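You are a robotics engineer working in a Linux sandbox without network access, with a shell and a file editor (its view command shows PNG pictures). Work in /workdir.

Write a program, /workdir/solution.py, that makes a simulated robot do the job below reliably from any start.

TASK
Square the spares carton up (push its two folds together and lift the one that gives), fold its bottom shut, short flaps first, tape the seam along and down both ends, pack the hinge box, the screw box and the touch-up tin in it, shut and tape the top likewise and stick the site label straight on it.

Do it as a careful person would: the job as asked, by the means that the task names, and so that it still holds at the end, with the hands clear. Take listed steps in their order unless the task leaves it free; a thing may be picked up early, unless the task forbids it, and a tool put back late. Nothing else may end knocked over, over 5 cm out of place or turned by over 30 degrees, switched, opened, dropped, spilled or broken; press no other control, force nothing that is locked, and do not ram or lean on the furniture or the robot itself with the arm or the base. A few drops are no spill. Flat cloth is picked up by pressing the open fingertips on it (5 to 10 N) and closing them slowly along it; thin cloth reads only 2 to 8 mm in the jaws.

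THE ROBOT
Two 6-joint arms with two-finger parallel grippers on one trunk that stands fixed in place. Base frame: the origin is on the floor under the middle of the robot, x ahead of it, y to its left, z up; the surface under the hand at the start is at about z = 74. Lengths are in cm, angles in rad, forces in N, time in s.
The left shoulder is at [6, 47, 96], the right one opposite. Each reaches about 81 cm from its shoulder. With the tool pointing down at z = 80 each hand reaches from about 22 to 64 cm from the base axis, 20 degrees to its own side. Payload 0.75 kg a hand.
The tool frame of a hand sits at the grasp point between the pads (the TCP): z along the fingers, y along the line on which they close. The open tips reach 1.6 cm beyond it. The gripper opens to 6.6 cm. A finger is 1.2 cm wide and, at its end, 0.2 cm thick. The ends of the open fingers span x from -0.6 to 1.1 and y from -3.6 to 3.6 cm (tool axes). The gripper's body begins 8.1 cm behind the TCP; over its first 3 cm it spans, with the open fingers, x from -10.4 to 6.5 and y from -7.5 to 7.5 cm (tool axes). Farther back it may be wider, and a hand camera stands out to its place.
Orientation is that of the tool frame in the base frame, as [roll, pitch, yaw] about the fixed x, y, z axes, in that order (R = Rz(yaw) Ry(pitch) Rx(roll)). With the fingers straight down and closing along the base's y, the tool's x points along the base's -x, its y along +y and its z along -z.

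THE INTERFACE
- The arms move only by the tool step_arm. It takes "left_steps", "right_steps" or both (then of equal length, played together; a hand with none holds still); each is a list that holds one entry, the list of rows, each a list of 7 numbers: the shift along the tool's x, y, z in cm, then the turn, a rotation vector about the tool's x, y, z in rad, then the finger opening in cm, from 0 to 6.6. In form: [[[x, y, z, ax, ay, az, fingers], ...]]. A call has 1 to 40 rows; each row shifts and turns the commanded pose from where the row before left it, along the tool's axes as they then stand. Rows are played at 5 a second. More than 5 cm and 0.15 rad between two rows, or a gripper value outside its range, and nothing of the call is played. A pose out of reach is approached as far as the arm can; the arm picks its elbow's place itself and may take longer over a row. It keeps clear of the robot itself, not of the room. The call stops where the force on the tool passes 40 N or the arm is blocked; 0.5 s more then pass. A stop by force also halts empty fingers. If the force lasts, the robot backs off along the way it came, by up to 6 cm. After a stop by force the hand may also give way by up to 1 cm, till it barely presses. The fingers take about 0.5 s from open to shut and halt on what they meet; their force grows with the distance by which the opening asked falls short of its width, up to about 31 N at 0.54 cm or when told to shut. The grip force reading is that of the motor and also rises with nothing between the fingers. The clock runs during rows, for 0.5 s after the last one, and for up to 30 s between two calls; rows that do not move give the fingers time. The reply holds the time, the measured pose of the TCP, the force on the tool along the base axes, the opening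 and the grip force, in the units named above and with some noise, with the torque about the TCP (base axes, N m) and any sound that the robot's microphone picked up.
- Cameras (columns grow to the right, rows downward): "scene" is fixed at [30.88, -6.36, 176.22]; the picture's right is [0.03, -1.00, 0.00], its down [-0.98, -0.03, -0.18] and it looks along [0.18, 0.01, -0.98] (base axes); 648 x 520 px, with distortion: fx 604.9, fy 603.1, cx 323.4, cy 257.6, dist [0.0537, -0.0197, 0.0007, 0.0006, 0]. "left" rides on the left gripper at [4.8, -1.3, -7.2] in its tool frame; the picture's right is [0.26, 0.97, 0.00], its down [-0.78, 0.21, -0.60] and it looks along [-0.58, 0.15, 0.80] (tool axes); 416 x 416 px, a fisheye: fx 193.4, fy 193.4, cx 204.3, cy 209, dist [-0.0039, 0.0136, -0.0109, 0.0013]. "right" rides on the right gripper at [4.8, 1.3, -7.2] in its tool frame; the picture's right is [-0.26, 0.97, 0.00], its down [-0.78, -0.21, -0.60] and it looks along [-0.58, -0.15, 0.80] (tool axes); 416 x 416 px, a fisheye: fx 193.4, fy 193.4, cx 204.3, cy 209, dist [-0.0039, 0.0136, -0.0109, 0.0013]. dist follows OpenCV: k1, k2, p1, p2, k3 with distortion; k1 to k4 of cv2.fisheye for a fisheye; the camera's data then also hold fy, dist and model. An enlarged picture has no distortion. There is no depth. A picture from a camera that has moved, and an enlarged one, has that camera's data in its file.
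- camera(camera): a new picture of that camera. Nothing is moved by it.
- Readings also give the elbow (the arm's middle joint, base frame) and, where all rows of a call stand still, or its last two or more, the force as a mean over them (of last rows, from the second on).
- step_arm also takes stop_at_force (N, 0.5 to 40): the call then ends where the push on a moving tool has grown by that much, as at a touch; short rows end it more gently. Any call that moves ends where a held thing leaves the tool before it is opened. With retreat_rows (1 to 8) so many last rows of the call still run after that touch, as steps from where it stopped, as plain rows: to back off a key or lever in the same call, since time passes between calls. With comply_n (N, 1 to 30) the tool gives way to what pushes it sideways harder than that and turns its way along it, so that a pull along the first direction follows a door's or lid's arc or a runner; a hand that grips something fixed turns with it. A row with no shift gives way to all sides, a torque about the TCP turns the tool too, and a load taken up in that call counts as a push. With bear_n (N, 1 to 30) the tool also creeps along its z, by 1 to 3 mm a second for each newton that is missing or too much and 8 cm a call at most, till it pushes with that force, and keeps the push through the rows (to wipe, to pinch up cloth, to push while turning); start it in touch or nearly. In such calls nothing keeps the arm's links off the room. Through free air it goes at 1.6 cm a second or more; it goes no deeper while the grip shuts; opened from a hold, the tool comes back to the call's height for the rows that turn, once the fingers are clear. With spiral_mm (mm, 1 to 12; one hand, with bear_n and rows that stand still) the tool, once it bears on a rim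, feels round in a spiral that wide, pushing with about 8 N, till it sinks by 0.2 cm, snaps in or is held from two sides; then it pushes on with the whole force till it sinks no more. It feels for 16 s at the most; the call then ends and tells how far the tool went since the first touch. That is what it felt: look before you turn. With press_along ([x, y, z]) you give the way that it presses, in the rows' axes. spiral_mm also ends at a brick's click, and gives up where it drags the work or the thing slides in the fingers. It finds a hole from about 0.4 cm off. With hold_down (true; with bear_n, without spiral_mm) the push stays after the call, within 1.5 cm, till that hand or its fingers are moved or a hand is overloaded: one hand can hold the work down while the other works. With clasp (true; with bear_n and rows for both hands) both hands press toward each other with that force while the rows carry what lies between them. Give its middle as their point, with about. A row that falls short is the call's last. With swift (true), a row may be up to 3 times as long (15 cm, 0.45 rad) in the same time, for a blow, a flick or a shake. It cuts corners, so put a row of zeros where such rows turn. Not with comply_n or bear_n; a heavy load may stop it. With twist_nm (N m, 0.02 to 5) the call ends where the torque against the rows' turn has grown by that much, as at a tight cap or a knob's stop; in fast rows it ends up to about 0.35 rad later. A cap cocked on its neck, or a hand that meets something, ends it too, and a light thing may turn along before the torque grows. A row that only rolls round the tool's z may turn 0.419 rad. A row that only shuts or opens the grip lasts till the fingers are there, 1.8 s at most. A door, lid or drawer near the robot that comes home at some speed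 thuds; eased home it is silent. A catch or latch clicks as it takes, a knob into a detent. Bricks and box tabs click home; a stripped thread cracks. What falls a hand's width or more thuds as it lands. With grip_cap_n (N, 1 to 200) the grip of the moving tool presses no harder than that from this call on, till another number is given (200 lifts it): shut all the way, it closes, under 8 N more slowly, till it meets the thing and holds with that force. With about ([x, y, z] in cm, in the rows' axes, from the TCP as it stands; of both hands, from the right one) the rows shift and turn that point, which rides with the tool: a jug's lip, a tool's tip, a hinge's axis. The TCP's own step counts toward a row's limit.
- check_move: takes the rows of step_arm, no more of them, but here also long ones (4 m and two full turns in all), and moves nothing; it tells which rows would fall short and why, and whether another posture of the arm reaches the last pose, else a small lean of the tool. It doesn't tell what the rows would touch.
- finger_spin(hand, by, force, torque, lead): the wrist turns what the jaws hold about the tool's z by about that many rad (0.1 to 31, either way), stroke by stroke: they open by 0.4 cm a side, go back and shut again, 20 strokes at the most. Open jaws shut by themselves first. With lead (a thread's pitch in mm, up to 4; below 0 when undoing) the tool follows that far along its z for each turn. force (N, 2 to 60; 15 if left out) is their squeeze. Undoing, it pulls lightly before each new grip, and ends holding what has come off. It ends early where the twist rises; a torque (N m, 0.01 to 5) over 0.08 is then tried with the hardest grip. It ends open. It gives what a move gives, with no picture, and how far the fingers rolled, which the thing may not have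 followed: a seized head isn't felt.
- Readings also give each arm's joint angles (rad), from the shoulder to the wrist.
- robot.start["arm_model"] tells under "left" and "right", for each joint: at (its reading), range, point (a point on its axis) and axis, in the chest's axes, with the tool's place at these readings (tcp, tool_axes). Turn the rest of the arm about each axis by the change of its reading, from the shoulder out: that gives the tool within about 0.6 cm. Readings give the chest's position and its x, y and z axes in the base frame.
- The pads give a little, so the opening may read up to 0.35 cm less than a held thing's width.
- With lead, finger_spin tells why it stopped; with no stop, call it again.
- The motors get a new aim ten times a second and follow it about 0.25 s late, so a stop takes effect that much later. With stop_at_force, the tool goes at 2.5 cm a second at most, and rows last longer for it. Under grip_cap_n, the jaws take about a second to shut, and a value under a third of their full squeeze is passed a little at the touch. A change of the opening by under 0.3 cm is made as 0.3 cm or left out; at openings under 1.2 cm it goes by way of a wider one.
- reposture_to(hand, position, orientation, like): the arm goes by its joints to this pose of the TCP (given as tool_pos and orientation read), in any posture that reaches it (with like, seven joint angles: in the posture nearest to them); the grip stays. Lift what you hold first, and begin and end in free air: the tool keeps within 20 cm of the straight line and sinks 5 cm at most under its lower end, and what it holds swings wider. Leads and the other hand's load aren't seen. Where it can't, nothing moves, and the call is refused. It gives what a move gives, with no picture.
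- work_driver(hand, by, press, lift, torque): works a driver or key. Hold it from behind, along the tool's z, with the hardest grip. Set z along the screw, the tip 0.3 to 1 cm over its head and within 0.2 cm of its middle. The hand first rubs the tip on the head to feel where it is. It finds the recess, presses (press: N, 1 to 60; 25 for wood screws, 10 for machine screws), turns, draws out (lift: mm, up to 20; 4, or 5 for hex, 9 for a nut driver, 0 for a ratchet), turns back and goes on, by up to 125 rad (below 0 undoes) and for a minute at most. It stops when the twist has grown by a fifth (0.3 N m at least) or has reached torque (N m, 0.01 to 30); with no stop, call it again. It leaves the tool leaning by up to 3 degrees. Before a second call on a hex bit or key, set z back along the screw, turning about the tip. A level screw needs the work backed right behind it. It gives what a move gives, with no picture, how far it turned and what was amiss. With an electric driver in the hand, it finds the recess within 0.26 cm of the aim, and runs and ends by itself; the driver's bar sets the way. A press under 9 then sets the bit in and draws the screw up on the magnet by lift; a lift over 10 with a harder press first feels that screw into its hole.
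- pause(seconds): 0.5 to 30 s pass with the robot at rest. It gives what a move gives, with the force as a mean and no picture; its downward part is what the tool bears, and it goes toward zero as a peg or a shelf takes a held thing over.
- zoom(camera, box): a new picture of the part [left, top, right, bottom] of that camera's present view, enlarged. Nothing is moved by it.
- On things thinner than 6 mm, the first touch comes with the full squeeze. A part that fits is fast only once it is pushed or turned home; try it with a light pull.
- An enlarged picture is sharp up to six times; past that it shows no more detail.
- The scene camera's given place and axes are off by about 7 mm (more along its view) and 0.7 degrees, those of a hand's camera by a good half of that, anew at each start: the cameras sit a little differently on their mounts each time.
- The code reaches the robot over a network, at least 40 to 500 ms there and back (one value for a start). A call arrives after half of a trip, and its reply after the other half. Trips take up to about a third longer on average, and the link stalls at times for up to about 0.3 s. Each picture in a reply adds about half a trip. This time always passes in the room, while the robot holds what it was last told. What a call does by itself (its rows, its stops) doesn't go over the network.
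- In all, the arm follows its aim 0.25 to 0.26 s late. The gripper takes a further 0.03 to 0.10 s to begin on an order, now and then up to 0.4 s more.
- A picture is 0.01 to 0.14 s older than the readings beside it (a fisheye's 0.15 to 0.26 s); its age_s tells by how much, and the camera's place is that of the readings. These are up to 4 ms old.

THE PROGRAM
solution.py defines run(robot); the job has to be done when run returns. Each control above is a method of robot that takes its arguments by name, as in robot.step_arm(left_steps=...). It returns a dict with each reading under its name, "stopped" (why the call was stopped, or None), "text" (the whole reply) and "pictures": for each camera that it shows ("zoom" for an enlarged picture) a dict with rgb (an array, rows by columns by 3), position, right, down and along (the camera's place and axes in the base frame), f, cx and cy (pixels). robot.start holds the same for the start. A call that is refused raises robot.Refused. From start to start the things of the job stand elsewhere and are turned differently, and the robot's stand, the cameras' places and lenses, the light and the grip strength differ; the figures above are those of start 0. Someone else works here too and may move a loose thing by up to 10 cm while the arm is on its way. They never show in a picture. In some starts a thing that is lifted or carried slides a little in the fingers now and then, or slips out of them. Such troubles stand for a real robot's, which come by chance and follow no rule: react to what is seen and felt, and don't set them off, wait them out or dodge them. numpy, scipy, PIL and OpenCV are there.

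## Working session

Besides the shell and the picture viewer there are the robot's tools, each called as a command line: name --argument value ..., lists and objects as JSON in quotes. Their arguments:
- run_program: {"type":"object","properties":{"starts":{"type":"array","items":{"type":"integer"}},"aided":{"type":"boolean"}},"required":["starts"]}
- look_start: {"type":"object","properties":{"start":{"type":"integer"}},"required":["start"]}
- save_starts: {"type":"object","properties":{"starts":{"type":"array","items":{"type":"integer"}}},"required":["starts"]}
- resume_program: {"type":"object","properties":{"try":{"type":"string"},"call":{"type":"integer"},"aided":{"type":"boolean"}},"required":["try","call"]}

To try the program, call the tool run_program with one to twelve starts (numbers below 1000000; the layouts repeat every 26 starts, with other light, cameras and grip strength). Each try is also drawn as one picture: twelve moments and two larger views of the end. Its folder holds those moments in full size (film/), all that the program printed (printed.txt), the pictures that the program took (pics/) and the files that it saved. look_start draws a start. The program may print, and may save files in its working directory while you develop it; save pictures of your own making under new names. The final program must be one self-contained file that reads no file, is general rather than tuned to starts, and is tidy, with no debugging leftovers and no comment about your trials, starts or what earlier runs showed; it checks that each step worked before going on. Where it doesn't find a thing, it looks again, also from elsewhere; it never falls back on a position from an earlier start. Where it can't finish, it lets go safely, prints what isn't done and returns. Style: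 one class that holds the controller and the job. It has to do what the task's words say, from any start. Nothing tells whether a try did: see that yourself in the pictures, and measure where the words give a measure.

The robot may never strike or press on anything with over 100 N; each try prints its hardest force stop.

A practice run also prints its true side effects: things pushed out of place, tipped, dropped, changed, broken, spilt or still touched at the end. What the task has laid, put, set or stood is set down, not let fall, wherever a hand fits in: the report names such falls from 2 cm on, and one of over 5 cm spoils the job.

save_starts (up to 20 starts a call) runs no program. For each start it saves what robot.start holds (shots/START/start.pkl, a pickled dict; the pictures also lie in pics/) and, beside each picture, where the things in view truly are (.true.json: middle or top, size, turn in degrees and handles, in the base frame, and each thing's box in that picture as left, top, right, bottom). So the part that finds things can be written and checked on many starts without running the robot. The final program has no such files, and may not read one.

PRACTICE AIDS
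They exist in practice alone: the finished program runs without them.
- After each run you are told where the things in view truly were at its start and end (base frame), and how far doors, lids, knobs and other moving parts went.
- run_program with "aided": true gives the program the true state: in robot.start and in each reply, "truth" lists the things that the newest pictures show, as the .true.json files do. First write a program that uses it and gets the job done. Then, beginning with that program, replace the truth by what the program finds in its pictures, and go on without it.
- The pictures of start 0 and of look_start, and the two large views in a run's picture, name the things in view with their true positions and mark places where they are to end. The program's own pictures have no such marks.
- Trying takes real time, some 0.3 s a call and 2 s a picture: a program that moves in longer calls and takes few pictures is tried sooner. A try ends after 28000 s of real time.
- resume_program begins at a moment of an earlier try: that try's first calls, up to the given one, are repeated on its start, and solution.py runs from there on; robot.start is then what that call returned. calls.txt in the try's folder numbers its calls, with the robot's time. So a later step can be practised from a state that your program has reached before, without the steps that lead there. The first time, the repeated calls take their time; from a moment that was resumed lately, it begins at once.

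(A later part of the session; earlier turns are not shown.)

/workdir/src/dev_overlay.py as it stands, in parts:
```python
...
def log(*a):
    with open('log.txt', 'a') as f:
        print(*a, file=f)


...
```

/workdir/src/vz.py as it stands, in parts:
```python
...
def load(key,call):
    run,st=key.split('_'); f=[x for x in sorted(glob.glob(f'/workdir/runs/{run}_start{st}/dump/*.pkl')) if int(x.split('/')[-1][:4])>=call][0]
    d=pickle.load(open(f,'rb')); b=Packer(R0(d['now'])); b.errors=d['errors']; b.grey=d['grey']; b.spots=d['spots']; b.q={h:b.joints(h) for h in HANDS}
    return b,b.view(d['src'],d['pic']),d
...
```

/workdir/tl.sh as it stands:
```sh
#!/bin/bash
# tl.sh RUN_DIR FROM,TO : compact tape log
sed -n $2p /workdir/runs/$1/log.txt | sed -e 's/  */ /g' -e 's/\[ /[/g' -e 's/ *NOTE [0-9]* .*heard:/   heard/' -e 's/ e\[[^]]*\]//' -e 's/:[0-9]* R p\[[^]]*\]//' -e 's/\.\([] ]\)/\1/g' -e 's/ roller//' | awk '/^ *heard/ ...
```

View /tmp/a.png

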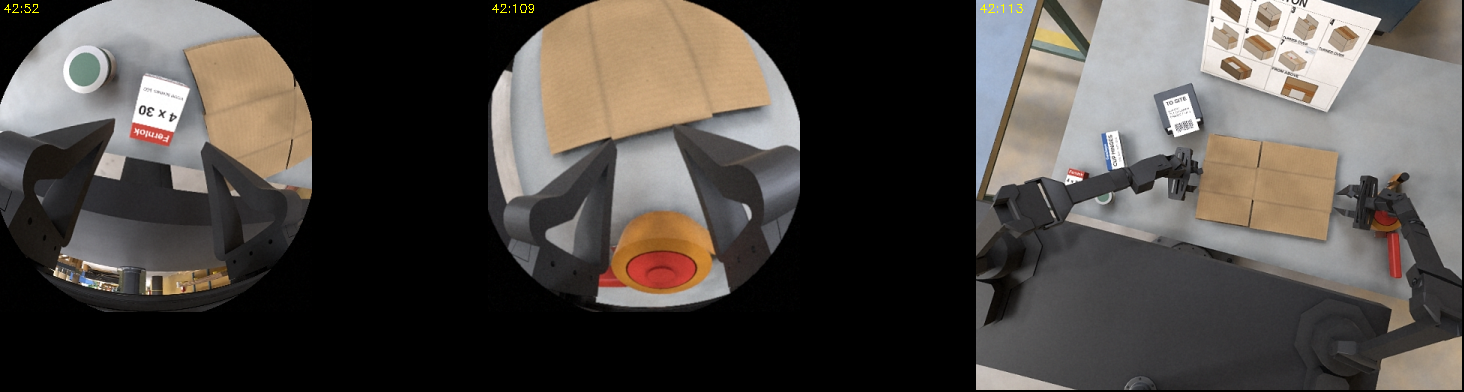

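```bash
cd /workdir; cat > c.sh <<'E'
#!/bin/bash
# c.sh RUN_START FROM,TO [width]: compact log
sed -n $2p /workdir/runs/${1/_/_start}/log.txt | sed -e 's/  */ /g' -e 's/\[ /[/g' -e 's/\.\([] ]\)/\1/g' -e 's/ \]/]/g' -e 's/:[0-9]* / /' | cut -c1-${3:-170}; echo
E
chmod +x c.sh; ./c.sh 092_45 40,44;  ./c.sh 092_45 110,129; ./c.sh 092_63 175,212 | grep -v "^\[" ; ./tl.sh 092_start63 186,211; ./tl.sh 092_start63 232,251
```

```text
#### 2 make_room t=102 cpu=28
[50] pick L p[39.7 0.6 85.1] e[-0.1 -0 -0.3] F[-6 8 -0] w6.59
 find screw box FAILED share [0.34 0.34] [39.9 0.6 10.2] true [39.3 0.7 11]
[52] pick L p[30.9 42.3 110.8] e[-0.3 0.2 -0.1] F[4 -1 2] w6.59
 find screw box share [0.58 0.58] [39.8 0.6 10] true [39.3 0.7 11]

[122] square_up L p[40.5 -0.1 81.4] e[-0.1 -0.2 -0.3] F[-5 5 2] w4.02
[123] square_up R p[42.2 -44 81.6] e[-0.2 0.6 -0.1] F[0 -1 2] w4.02
 find flat share [0.97] [42.6 -13.4 2.5] true [42.1 -13.3 3]
[127] square_up L p[40.5 0.4 76.7] e[-0.1 0.2 -0.1] F[1 -1 2] w4.02 R p[42.2 -44.9 76.6] e[-0.2 -0.3 -0.1] F[-3 0 3] w4.02
[128] square_up L p[40.4 0.4 75.6] e[-0.2 0.3 -0.1] F[-5 6 18] w3.94 R p[42.7 -44.8 75.8] e[0.3 -0.2 0.1] F[-6 1 15] w4.02
[129] square_up L p[40.4 0.5 75.6] e[-0.2 0.3 -0.1] F[-5 6 22] w3.94 R p[42.8 -44.6 77.4] e[0.4 -0.1 0.4] F[3 -0 -4] w4.02
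[130] square_up R p[42.6 -44.2 76.4] e[0.2 0.1 0] F[-1 -1 2] w4.02
[131] square_up R p[42.4 -43.5 76.1] e[0.1 -0.4 -0] F[5 -3 -2] w4.02
[132] square_up L p[40.4 0.5 75.6] e[-0.2 0.4 -0.1] F[-8 16 22] w3.94 R p[42.3 -43.4 76] e[-0 -0.3 -0.1] F[4 -17 -4] w4.02
[133] square_up R p[42.4 -43.2 78] e[0.1 -0.2 0.5] F[3 -15 -3] w4.02
[134] square_up L p[40.4 0.5 75.6] e[-0.2 0.4 -0.1] F[-3 6 21] w3.9 R p[42.4 -40.4 85.4] e[0.2 -0.2 0.4] F[1 -4 -4] w4.02
 tight square_up l0label#10=-0.3 c4label=-1.8
[135] square_up L p[40.4 0.1 76.7] e[-0.2 -0.6 1.2] F[4 -5 6] w4.02 R p[42.6 -39.3 87.4] e[0.5 -0.9 0.4] F[1 -4 -3] w4.02
[136] square_up R p[42.3 -27.1 92.6] e[0.6 -0.1 0.7] F[-3 -2 11] w4.02
[137] square_up L p[40.4 0.1 76.8] e[-0.1 -0.6 1.3] F[2 -4 -0] w4.02
[138] square_up L p[40.2 17.1 95] e[0.3 0.3 0.3] F[0 -1 -3] w4.02
 NOTE 139 stopped in row 15 (right hand) the force on the tool passed its limit at 49 N (the readings are from after the stop); the commanded pose is now the measured one
[139] square_up R p[43 -16.8 88.4] e[0 0 0] F[1 -1 6] w3.9
TROUBLE a move ended early stopped in row 15 (right hand): the force on the tool passed its limit at 49 N (the readings are from after the stop); the commanded pose is no
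 T bbf=0 fbf=1 lbf=0 rbf=-0 btf=-11 ltf=16 rtf=-0 bw=45 lw=135 rw=135 | inside [37.1, -15.1, 83.3] y-91.0 tNone | spares [41.6, -14.9, 74.7] y-91.0 t2

 find inverted share [0.96] [36.8 -0.8 154.2 89.8 90 90 90 90] true [36.2 -1 155 89.3 90 90 90.3 90.3]
 confirm lit card 99999999
 seam right [1.44 0.06 1]
 seam scene [3.87 0.12 1]
== 6t call 198 t 517
 find gun share [0.86] [56.4 -56.9 -1] true [55.5 -57 -1]
 slip [0.26 0.42 0.66 0.69 0.66 0.2] roller [-0.04 0 -1.88] swing 4.4
 gun in hand (age 0) centre [-0.3 0.1 0] handle [-0.3 0.1 -0.4] pivot -2.6
 slip [0.58 0.65 0.6 0.63 0.62 0.32] roller [-0.43 0 -1.73] swing 3.5
 gun in hand (age 0) centre [0.5 -0.4 0.3] handle [0.5 -0.5 0.1] pivot -1.0
 NOTE 213 heard rip
 NOTE 219 heard snap
TROUBLE the tape does not take [('tape', 1849), ('coax', 1327)]
 T bbf=90 fbf=90 lbf=90 rbf=90 ftf=12 ltf=1 rtf=0 bw=91 lw=89 rw=89 | inside [36.2, -1.0, 92.0] y-25.0 tNone | spares [32.5, -8.8, 87.5] y-25.0 t90

 seam right [1.44 0.06 1 ]
 seam scene [3.87 0.12 1 ]
== 6t call 198 t 517
[199] take_gun F[0 -0 2] w5.54
 find gun share [0.86] [56.4 -56.9 -1 ] true [55.5 -57 -1 ]
[201] take_gun F[1 -1 2] w5.54
[202] take_gun F[-3 2 5] w2.18
[203] take_gun F[7 -4 -9] w2.18 [-48.9 41.5 -8.5] aim [-48.9 41.8 -9 ] s-0
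 slip [0.26 0.42 0.66 0.69 0.66 0.2 ] [-0.04 0 -1.88] swing 4.4
 gun in hand (age 0): centre [-0.3 0.1 0 ] handle [-0.3 0.1 -0.4] pivot -2.6
[207] tape F[4 1 -1] w2.18 [-8.5 15.5 34.1] aim [-8.8 15.4 34.6] s-174
[209] tape F[-7 -2 -4] w2.18 [-15.3 0.4 -5.9] aim [-16 -0 -5] s113
 slip [0.58 0.65 0.6 0.63 0.62 0.32] [-0.43 0 -1.73] swing 3.5
 gun in hand (age 0): centre [0.5 -0.4 0.3] handle [0.5 -0.5 0.1] pivot -1.0
[212] tape F[-7 -2 -3] w2.18 [-14.6 0.1 -5 ] aim [-14.4 -0 -4.7] s121
[213] tape F[3 -3 -2] w2.32 [-12.5 -0.4 -4.4] aim [-13.6 0 -4.5] s124   heard rip
[214] tape F[6 -1 -10] w2.37 [-12.2 -0.5 -2.1] aim [-13.6 0 -2 ] s124
[215] coax F[5 -1 -9] w2.52 [-11 -0.8 -1.4] aim [-13.6 -0 -1.5] s125
[216] coax F[6 -1 -9] w2.53 [-11.1 0.3 -1.4] aim [-13.6 1.1 -1.5] s125
[217] coax F[6 -2 -9] w2.58 [-11 -1.9 -1.5] aim [-13.6 -1.1 -1.5] s125
[218] coax F[6 -2 -9] w2.67 [-10.3 -0.9 -1.4] aim [-13.6 -0 -1.5] s125
[219] coax F[5 -2 -9] w2.65 [-10.7 1.3 -1.5] aim [-13.6 2.2 -1.5] s125   heard snap
[220] coax F[6 -0 -9] w2.69 [-10.5 -3.2 -1.5] aim [-13.6 -2.2 -1.5] s125
TROUBLE the tape does not take [('tape', 1849), ('coax', 1327)]
[244] take_gun F[2 -0 2] w2.25
[245] take_gun F[6 -4 -8] w2.18 [-48.9 41.5 -7.4] aim [-49 41.2 -7.5] s-5
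 slip [0.3 0.44 0.48 0.6 0.55 0.45] [0.22 0 -2.76] swing 8.2
 gun in hand (age 0): centre [-0.4 0.2 -0 ] handle [-0.4 0.2 -0.4] pivot -2.2
[249] tape F[5 1 -1] w2.18 [-9.2 14.9 33.3] aim [-9.6 14.7 34 ] s-178
[251] tape F[-8 -3 -3] w2.18 [-15.5 0.2 -6.2] aim [-16 -0 -5] s112
 slip [0.65 0.66 0.68 0.67 0.65 0.64] [0.45 0 -2.08] swing 6.5
 gun in hand (age 0): centre [-0.1 -0.3 -0.1] handle [-0.2 -0.4 -0.1] pivot -0.3
[254] tape F[-7 -3 -2] w2.18 [-14.7 0.2 -4.5] aim [-14.4 0 -4.7] s121
[255] tape F[2 -3 -2] w2.38 [-11.8 -0.4 -4.2] aim [-13.6 0 -4.5] s126   heard rip
[256] tape F[6 -0 -10] w2.38 [-11.7 -0.4 -2.1] aim [-13.6 -0 -2 ] s126
[257] coax F[6 -1 -8] w2.53 [-10.7 -0.6 -1.4] aim [-13.6 0 -1.5] s126
[258] coax F[6 -0 -9] w2.56 [-10.7 0.5 -1.4] aim [-13.6 1.1 -1.5] s126
[259] coax F[9 1 -8] w2.58 [-10.6 -1.7 -1.4] aim [-13.6 -1.1 -1.5] s126
[260] coax F[6 -1 -9] w2.72 [-9.8 -0.7 -1.5] aim [-13.6 0 -1.5] s126
[261] coax F[6 -2 -8] w2.63 [-10.4 1.5 -1.4] aim [-13.6 2.2 -1.5] s126   heard snap
[262] coax F[7 -0 -8] w2.66 [-10.3 -3.1 -1.5] aim [-13.6 -2.2 -1.5] s126
TROUBLE the tape does not take [('tape', 1849), ('coax', 1327)]
```

```bash
cd /workdir; grep -n "square_up:1737 L" runs/092_start69/log.txt | head -1 | cut -c1-110; ./c.sh 092_69 383,391 230; ./c.sh 092_69 525,602 140 | grep -v "let_go\|^ T"; ./c.sh 092_69 1,525 | grep "^####\|coax\|swing\|seam\|confirm" | sed -e 's/.*swing/swing/' -e 's/ R p.*roller/ /' | tr '\n' ';'
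```

```text
106:[123] square_up:1737 L p[46.9  1.5 75.4] e[ 0.1  0.3 -0.1] F[ 7. -6. -2.] w4.09 R p[ 39.7 -38.   87.2] e[ 
[385] fold_longs L p[42.6 0.5 90.4] e[2.9 1.8 1.2] F[-3 15 15] w1.85 R p[45.6 -12.8 82.9] e[1.3 -1.1 0.7] F[-3 -9 11] w2.94
[386] fold_longs R p[44.1 -12.4 97.1] e[0.1 -0.5 0.2] F[0 1 -3] w3.04
[387] fold_longs R p[38.1 -23.3 93.4] e[0.1 -0.5 0.2] F[2 -0 2] w0.0
[388] fold_longs L p[40 -3.3 90.3] e[1.3 -0.4 3.8] F[-3 12 27] w2.42
[389] fold_longs L p[40.9 -1 89.8] e[1.2 0.3 0.6] F[4 -7 0] w0.8
 NOTE 390 left hand out of reach, approached as far as the arm can row 1 (row 1: the arm can't take that pose from this posture; short by 0.0 cm and 0.087 rad)
[390] fold_longs L p[41 -0.9 89.8] e[0 0 0] F[-0 3 0] w2.97
TROUBLE a move ended early out of reach [('shut', 1854), ('fold_longs', 1784)]
 T bbf=90 fbf=90 lbf=90 rbf=90 btf=4 ftf=-1 ltf=69 rtf=86 bw=92 rw=88 | spares [44.7, -19.4, 79.2] y162.0 t90 | inside [47.4, -11.1, 74.8] y162.0 tNone

[515] peel_label L p[42.4 14.5 87.3] e[0.1 -0.1 0.2] F[3 -4 -4] w0.0
[516] peel_label L p[42.2 14.4 96.2] e[-0.2 -0.1 0.1] F[-1 -1 -4] w0.0
== 14 call 516 t 1280
#### 14 stick_label t=1280 cpu=112
[517] inspect R p[45 -23.1 108.4] e[0.2 0.3 0.1] F[-7 -6 -5] w6.58
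 find upright share [0.66 0.66] [44.6 -11 145.8 91.9 90 90 90 90] true [44.7 -11 146 88 90 90 90.2 90.3]
[520] stick_label L p[43.2 -5.5 95.2] e[-0.3 -0.3 -0.2] F[-3 6 1] w0.0
 find upright share [0.67 0.67] [44.6 -11 145.7 92.2 90 90 90 90] true [44.7 -11 146 88 90 90 90.2 90.3]
[523] stick_label L p[43.6 -5 92] e[0 0.2 -0.2] F[-0 -0 2] w0.0
 label shares [0.25 0.2 0.2 0.1 0]
TROUBLE the label is not over the carton [('stick_label', 1877), ('label_error', 2037), ('label_error', 1897)]
 find upright share [0.79 0.79] [44.5 -11.1 145.4 92 90 90 90 90] true [44.7 -11 146 88 90 90 90.2 90.3]
[534] inspect R p[44.4 -23.2 108.3] e[-0.4 0.2 0] F[-7 -5 -6] w6.58
 find upright share [0.58 0.58] [44.7 -11.1 146.3 92.1 90 90 90 90] true [44.7 -11 146 88 90 90 90.2 90.3]
[537] stick_label L p[44 -5.2 94.9] e[0.4 0.1 -0.5] F[-3 4 1] w0.0
 find upright share [0.66 0.66] [44.5 -11 145.8 92.4 90 90 90 90] true [44.7 -11 146 88 90 90 90.2 90.3]
[540] stick_label L p[43.6 -5.1 92.2] e[0 0.2 -0] F[0 -1 1] w0.0
 label shares [0 0 0 0 0]
TROUBLE the label is not over the carton [('stick_label', 1877), ('label_error', 2037), ('label_error', 1897)]
 find upright share [0.79 0.79] [44.5 -11.1 145.4 92.1 90 90 90 90] true [44.7 -11 146 88 90 90 90.2 90.3]
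[551] inspect R p[45 -23.6 108] e[0.2 -0.3 -0.3] F[-8 -5 -4] w6.58
 find upright share [0.6 0.6] [44.6 -11.1 146.2 92.1 90 90 90 90] true [44.7 -11 146 88 90 90 90.2 90.3]
[554] stick_label L p[43.6 -5 95] e[-0 0.3 -0.4] F[-4 5 3] w0.0
 find upright share [0.67 0.65] [44.6 -11 145.8 92.4 90 90 90 90] true [44.7 -11 146 88 90 90 90.2 90.3]
[557] stick_label L p[43.7 -5.2 91.8] e[0.1 0.1 -0.4] F[-1 3 2] w0.0
 label shares [0.25 0.3 0.2 0.15 0.1]
 label hanging label [-1.1 0.1 -9.5] true yaw 2.0
[560] stick_label L p[42.9 -5 92.4] e[0.3 -0.3 0.2] F[-2 6 2] w0.0
 label shares [0.3 0.2 0.25 0.15 0.2]
 label hanging label [0 0 6.9] true yaw 11.0
[563] stick_label L p[43.2 -4.7 92.5] e[0.4 -0.1 0.3] F[3 -7 -4] w0.0
 label shares [0.35 0.3 0.3 0.15 0.15]
 label hanging label [0 -0.3 -0.1] true yaw 5.0
[566] stick_label L p[41.9 -3.8 85.9] e[0.5 -0 0.3] F[2 -4 2] w0.0
[567] stick_label R p[50.9 -10.7 91.2] e[-0.1 -0 0.1] F[2 0 2] w0.0
[568] stick_label R p[51.2 -10.5 86.4] e[0.2 0.1 0.3] F[-2 -3 7] w0.0
[569] stick_label R p[51.2 -10.5 86.4] e[0.3 0.1 0.3] F[-3 -3 15] w0.0
[570] stick_label R p[47.7 -8.9 86.4] e[1.7 -1.6 0.3] F[8 1 4] w0.0
[571] stick_label L p[41.6 -3.8 86.5] e[0.2 -0 0.3] F[4 -5 -5] w1.4
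[572] stick_label L p[38.9 -2.1 86.6] e[0.3 -0.2 0.4] F[3 -7 -4] w1.4
[573] stick_label L p[37.1 -1 92.6] e[0.2 -0.2 0.2] F[0 1 -4] w1.4
[574] stick_label R p[43.9 -6.1 86.3] e[1.5 -1.1 0.3] F[7 2 4] w0.0
[575] stick_label R p[42.6 -4.8 88.4] e[0.1 0.1 0.3] F[0 1 -4] w0.0
[576] stick_label R p[51.2 -10.8 91.1] e[0.3 -0.1 0] F[-6 -4 0] w0.0
[577] stick_label R p[49.6 -12.7 86.3] e[0.1 0.2 0.2] F[-2 -1 6] w0.0
[578] stick_label R p[49.6 -12.7 86.3] e[0.1 0.2 0.2] F[-1 -1 12] w0.0
[579] stick_label R p[45.1 -10.4 86.3] e[0.6 -0.9 0.2] F[7 2 2] w0.0
[580] stick_label R p[41.6 -8 86.3] e[0.6 -0.8 0.2] F[6 1 2] w0.0
[581] stick_label R p[40.7 -6.8 88.4] e[-0.3 0.4 0.3] F[0 0 -4] w0.0
[582] stick_label R p[52.3 -8.5 86.1] e[-0.1 0 0] F[1 1 3] w0.0
[583] stick_label R p[51.7 -8.9 84.5] e[-0.7 -0.4 -1.6] F[-4 -3 1] w0.0
[584] stick_label R p[47.3 -5.7 85.1] e[-0.1 -0.6 -1] F[8 4 -1] w0.0
[585] stick_label R p[45.5 -4.7 85.3] e[1.6 -1.8 -0.7] F[12 6 -2] w0.0
[586] stick_label R p[44.4 -3.6 87.1] e[0.5 -0.8 -1] F[2 -3 -10] w0.0
[587] stick_label R p[44.4 -3.9 89.1] e[0.5 -1.1 -5] F[14 12 -17] w0.0
[588] stick_label L p[30.9 42.2 111.1] e[-0.1 0.1 -0.3] F[4 -2 3] w1.4
[589] inspect R p[45.9 -23 104.2] e[1.1 0.5 -4.1] F[32 21 1] w0.0
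 find upright share [0.15 0.64] [32 -3 154.2 93.1 90 90 90 90] true [32.1 -3.1 155 88 89.9 89.9 90.1 90.2]
 label shares [0.73 0.73 0.73 0.08 0.73]
 label stuck label [0.2 -0.1 5.4] true yaw 5.0
[592] stick_label R p[31.4 -42.1 110] e[0.1 0.1 -1] F[3 1 3] w0.0
== 15 call 592 t 1417

#### 0 survey t=0 cpu=0;#### 1 plan t=108 cpu=22;#### 2 make_room t=108 cpu=26;#### 3 square_up t=225 cpu=74;#### 4 stand_up t=345 cpu=77;#### 5 fold_shorts t=381 cpu=79; confirm lit card 999999;#### 6 shut t=405 cpu=81; confirm lit card 89999999; seam right [2.32 0 -0.25]; seam scene [1.05 0 -0.75];swing 0.3;swing 0.2;swing 1.1; confirm tape 12456667799998999999999;#### 7 turn_over t=669 cpu=90;#### 8 pack_hinge t=757 cpu=93;#### 9 pack_screw t=822 cpu=96;#### 10 pack_tin t=852 cpu=96;#### 11 fold_shorts t=879 cpu=97; confirm lit card 999999;#### 12 shut t=901 cpu=98; confirm lit card 99999999; seam right [2.22 0 0.25]; seam scene [0.6 0.06 -1.25];swing 0.1;swing 0.9;swing 0.1; confirm tape 22335545567777788888888;#### 13 peel_label t=1263 cpu=112;
```

```bash
cd /workdir; cat dm.py | head -20; ./c.sh 092_69 372,384 200; ls runs/092_start69/dump | tail -42 | tr '\n' ' '; python3 dm.py 4 0.75 092_69:524,525,590,591
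```

```text
"""dm.py COLS SCALE [crop=l,t,r,b] RUN_START:CALL ... : montage of dumped pictures -> /tmp/a.png"""
import sys,glob,pickle,cv2,numpy as np
cols,scale=int(sys.argv[1]),float(sys.argv[2]); ims=[]; crop=None
for a in sys.argv[3:]:
    if a.startswith('crop='): crop=list(map(int,a[5:].split(','))) if a[5:] else None; continue
    r,cs=a.split(':'); run,st=r.split('_')
    for c in cs.split(','):
        f=sorted(glob.glob(f'/workdir/runs/{run}_start{st}/dump/*.pkl')); f=[x for x in f if int(x.split('/')[-1][:4])>=int(c)][0]
        d=pickle.load(open(f,'rb')); im=d['pic']['rgb']
        if crop and d['src']=='scene': im=im[crop[1]:crop[3],crop[0]:crop[2]]
        im=cv2.resize(im,None,fx=scale,fy=scale,interpolation=cv2.INTER_CUBIC if scale>1 else cv2.INTER_AREA)
        cv2.putText(im,f"{st}:{d['calls']}",(3,12),0,.4,(255,255,0)); ims.append(im)
H=max(i.shape[0] for i in ims); W=max(i.shape[1] for i in ims)
ims=[np.pad(i,((0,H-i.shape[0]+2),(0,W-i.shape[1]+2),(0,0))) for i in ims]
while len(ims)%cols: ims.append(ims[0]*0)
cv2.imwrite('/tmp/a.png',np.vstack([np.hstack(ims[i:i+cols]) for i in range(0,len(ims),cols)])[...,::-1])
[371] review R p[31.2 -42.3 110.6] e[-0.1 -0.2 -0.4] F[4 1 2] w3.53
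 find upright share [0.96] [45.1 -10.4 146.3 88.9 65.3 66.8 0 2.7] true [44.8 -10.4 147 90.6 68.8 67.7 0.3 0.1]
[374] fold_longs L p[37.6 5.2 93.3] e[0.2 0.1 0.1] F[0 1 2] w4.03
[375] fold_longs R p[43.9 -11.5 96] e[-0.2 0.5 0] F[-7 -5 -1] w3.53
 find upright share [1] [45 -10.5 146.6 88.6 67.4 70.8 -0.6 -0.5] true [44.8 -10.4 147 90.6 68.8 67.7 0.3 0.1]
[379] fold_longs L p[42.4 2.2 90.7] e[0.4 0.1 0] F[-2 5 2] w4.03
[380] fold_longs L p[42.3 2 90.7] e[0.4 -0.1 -0] F[-3 4 3] w0.24
[381] fold_longs R p[44.4 -12.2 86.2] e[0.2 -0.5 -0] F[-6 -6 -0] w3.53
[382] fold_longs R p[44.1 -11.8 86.6] e[-0.1 -0.1 0.4] F[-8 -6 8] w6.3
[383] fold_longs R p[44.4 -11.6 83] e[0.2 0.1 0.8] F[1 1 9] w4.62
[384] fold_longs L p[42.8 0.8 90.3] e[3.1 2.1 1.1] F[-5 21 16] w2.2
[385] fold_longs L p[42.6 0.5 90.4] e[2.9 1.8 1.2] F[-3 15 15] w1.85 R p[45.6 -12.8 82.9] e[1.3 -1.1 0.7] F[-3 -9 11] w2.94
[386] fold_longs R p[44.1 -12.4 97.1] e[0.1 -0.5 0.2] F[0 1 -3] w3.04

0454_right.pkl 0455_scene.pkl 0460_right.pkl 0461_scene.pkl 0490_right.pkl 0491_scene.pkl 0501_right.pkl 0502_scene.pkl 0504_left.pkl 0507_right.pkl 0510_left.pkl 0511_scene.pkl 0518_right.pkl 0519_scene.pkl 0521_right.pkl 0522_scene.pkl 0524_right.pkl 0525_scene.pkl 0526_scene.pkl 0532_right.pkl 0533_scene.pkl 0535_right.pkl 0536_scene.pkl 0538_right.pkl 0539_scene.pkl 0541_right.pkl 0542_scene.pkl 0543_scene.pkl 0549_right.pkl 0550_scene.pkl 0552_right.pkl 0553_scene.pkl 0555_right.pkl 0556_scene.pkl 0558_right.pkl 0559_scene.pkl 0561_right.pkl 0562_scene.pkl 0564_right.pkl 0565_scene.pkl 0590_right.pkl 0591_scene.pkl 
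```

View /tmp/a.png

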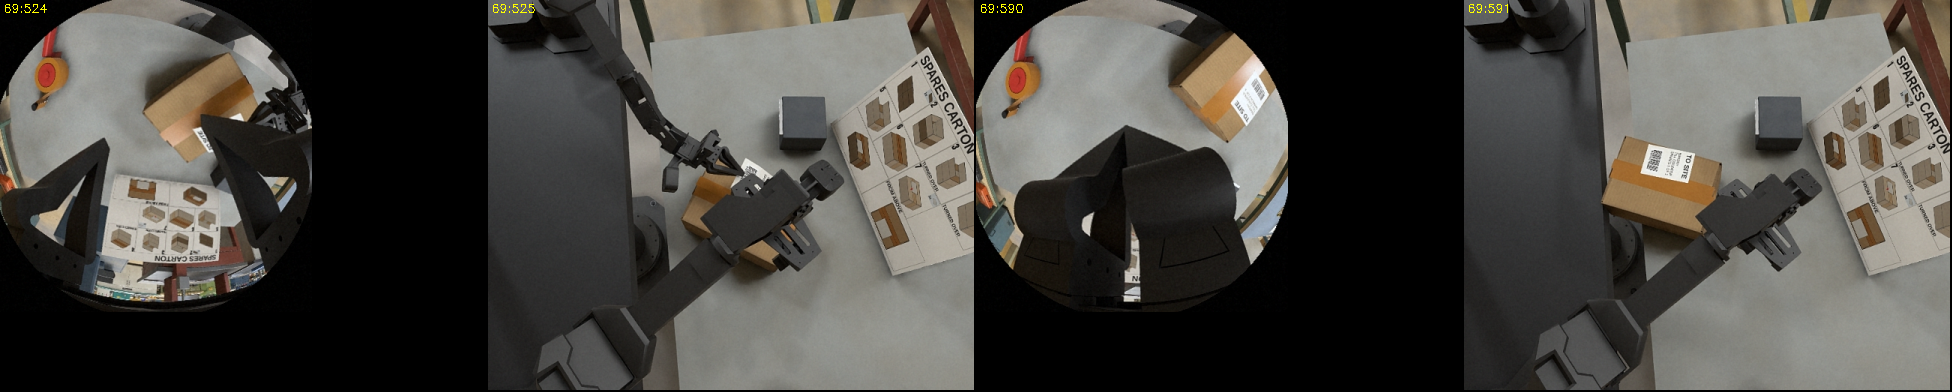

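```bash
cd /workdir; tail -8 runs/092_start69/calls.txt | cut -c1-200; python3 - <<'E'
import pickle
for c in ('0549_right','0590_right'):
    d=pickle.load(open(f'/workdir/runs/092_start69/dump/{c}.pkl','rb')); print([l for l in d['now']['text'].split('\n') if not l.startswith(('left','chest'))])
E
grep -c . runs/092_start69/log.txt; awk '{ if (match($0,/R p\[[^]]*\] e\[[^]]*\] F\[[^]]*\]/)) {s=substr($0,RSTART,RLENGTH); t=s; gsub(/[^-0-9. ]/," ",t); n=split(t,a," "); if (a[6]<-0.9) print $1,$2,s } }' runs/092_start69/log.txt | tail -20
```

```text
585 1400.2 s step_arm
586 1402.2 s step_arm
587 1403.6 s step_arm
588 1409.6 s step_arm
589 1412.4 s step_arm
590 1413.3 s camera
591 1413.7 s camera
592 1417.0 s step_arm
['time: 1334.2', 'right_tool_pos: [31.58, -42.49, 110.76]', 'right_orientation: [-3.079, 0.197, -2.885]', 'right_force: [4.2, 0.7, 2.9]', 'right_torque: [-0.05, 0.19, -0.05]', 'right_gripper_width: 6.58', 'right_grasp_force: 0.0', 'right_joint angles: [0.216, -0.449, 0.0, 1.862, -0.056, 1.527, -0.037]', 'right_elbow: [-1.51, -48.6, 125.6]', "right joints allow a turn about the tool's z of: [2.967, -2.967]"]
['time: 1412.4', 'right_tool_pos: [46.08, -22.64, 104.03]', 'right_orientation: [-3.075, -0.176, -2.566]', 'right_force: [32.3, 20.8, 1.1]', 'right_torque: [0.12, -0.1, 0.05]', 'right_gripper_width: 0.0', 'right_grasp_force: 23.3', 'right_joint angles: [0.574, 0.553, 0.0, 0.841, -0.072, 1.922, -0.026]', 'right_elbow: [23.49, -35.7, 118.41]', "right joints allow a turn about the tool's z of: [2.967, -2.967]"]
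602
[220] tape:1849 R p[ 64.7 -17.2 101.5] e[ 0.1  0.1 -1.5] F[-7. -2. -3.]
[248] tape:1849 R p[ 22.5  10.3 112.9] e[-0.2  0.1 -1.2] F[-0.  3. -7.]
[405] carry:1767 R p[ 46.4 -18.8  89.9] e[-0.2 -0.2 -1. ] F[6. 4. 0.]
[406] carry:1767 R p[ 46.3 -18.6  89.8] e[-0.2  0.  -1.1] F[ 7.  5. -1.]
[459] tape:1849 R p[ 66.7 -24.5  93.3] e[-0.   0.2 -1.3] F[-7. -1. -3.]
[583] stick_label:1883 R p[51.7 -8.9 84.5] e[-0.7 -0.4 -1.6] F[-4. -3.  1.]
[584] stick_label:1883 R p[47.3 -5.7 85.1] e[-0.1 -0.6 -1. ] F[ 8.  4. -1.]
[586] stick_label:1883 R p[44.4 -3.6 87.1] e[ 0.5 -0.8 -1. ] F[  2.  -3. -10.]
[587] stick_label:1883 R p[44.4 -3.9 89.1] e[ 0.5 -1.1 -5. ] F[ 14.  12. -17.]
[589] inspect:1749 R p[ 45.9 -23.  104.2] e[ 1.1  0.5 -4.1] F[32. 21.  1.]
[592] stick_label:1888 R p[ 31.4 -42.1 110. ] e[ 0.1  0.1 -1. ] F[3. 1. 3.]
```

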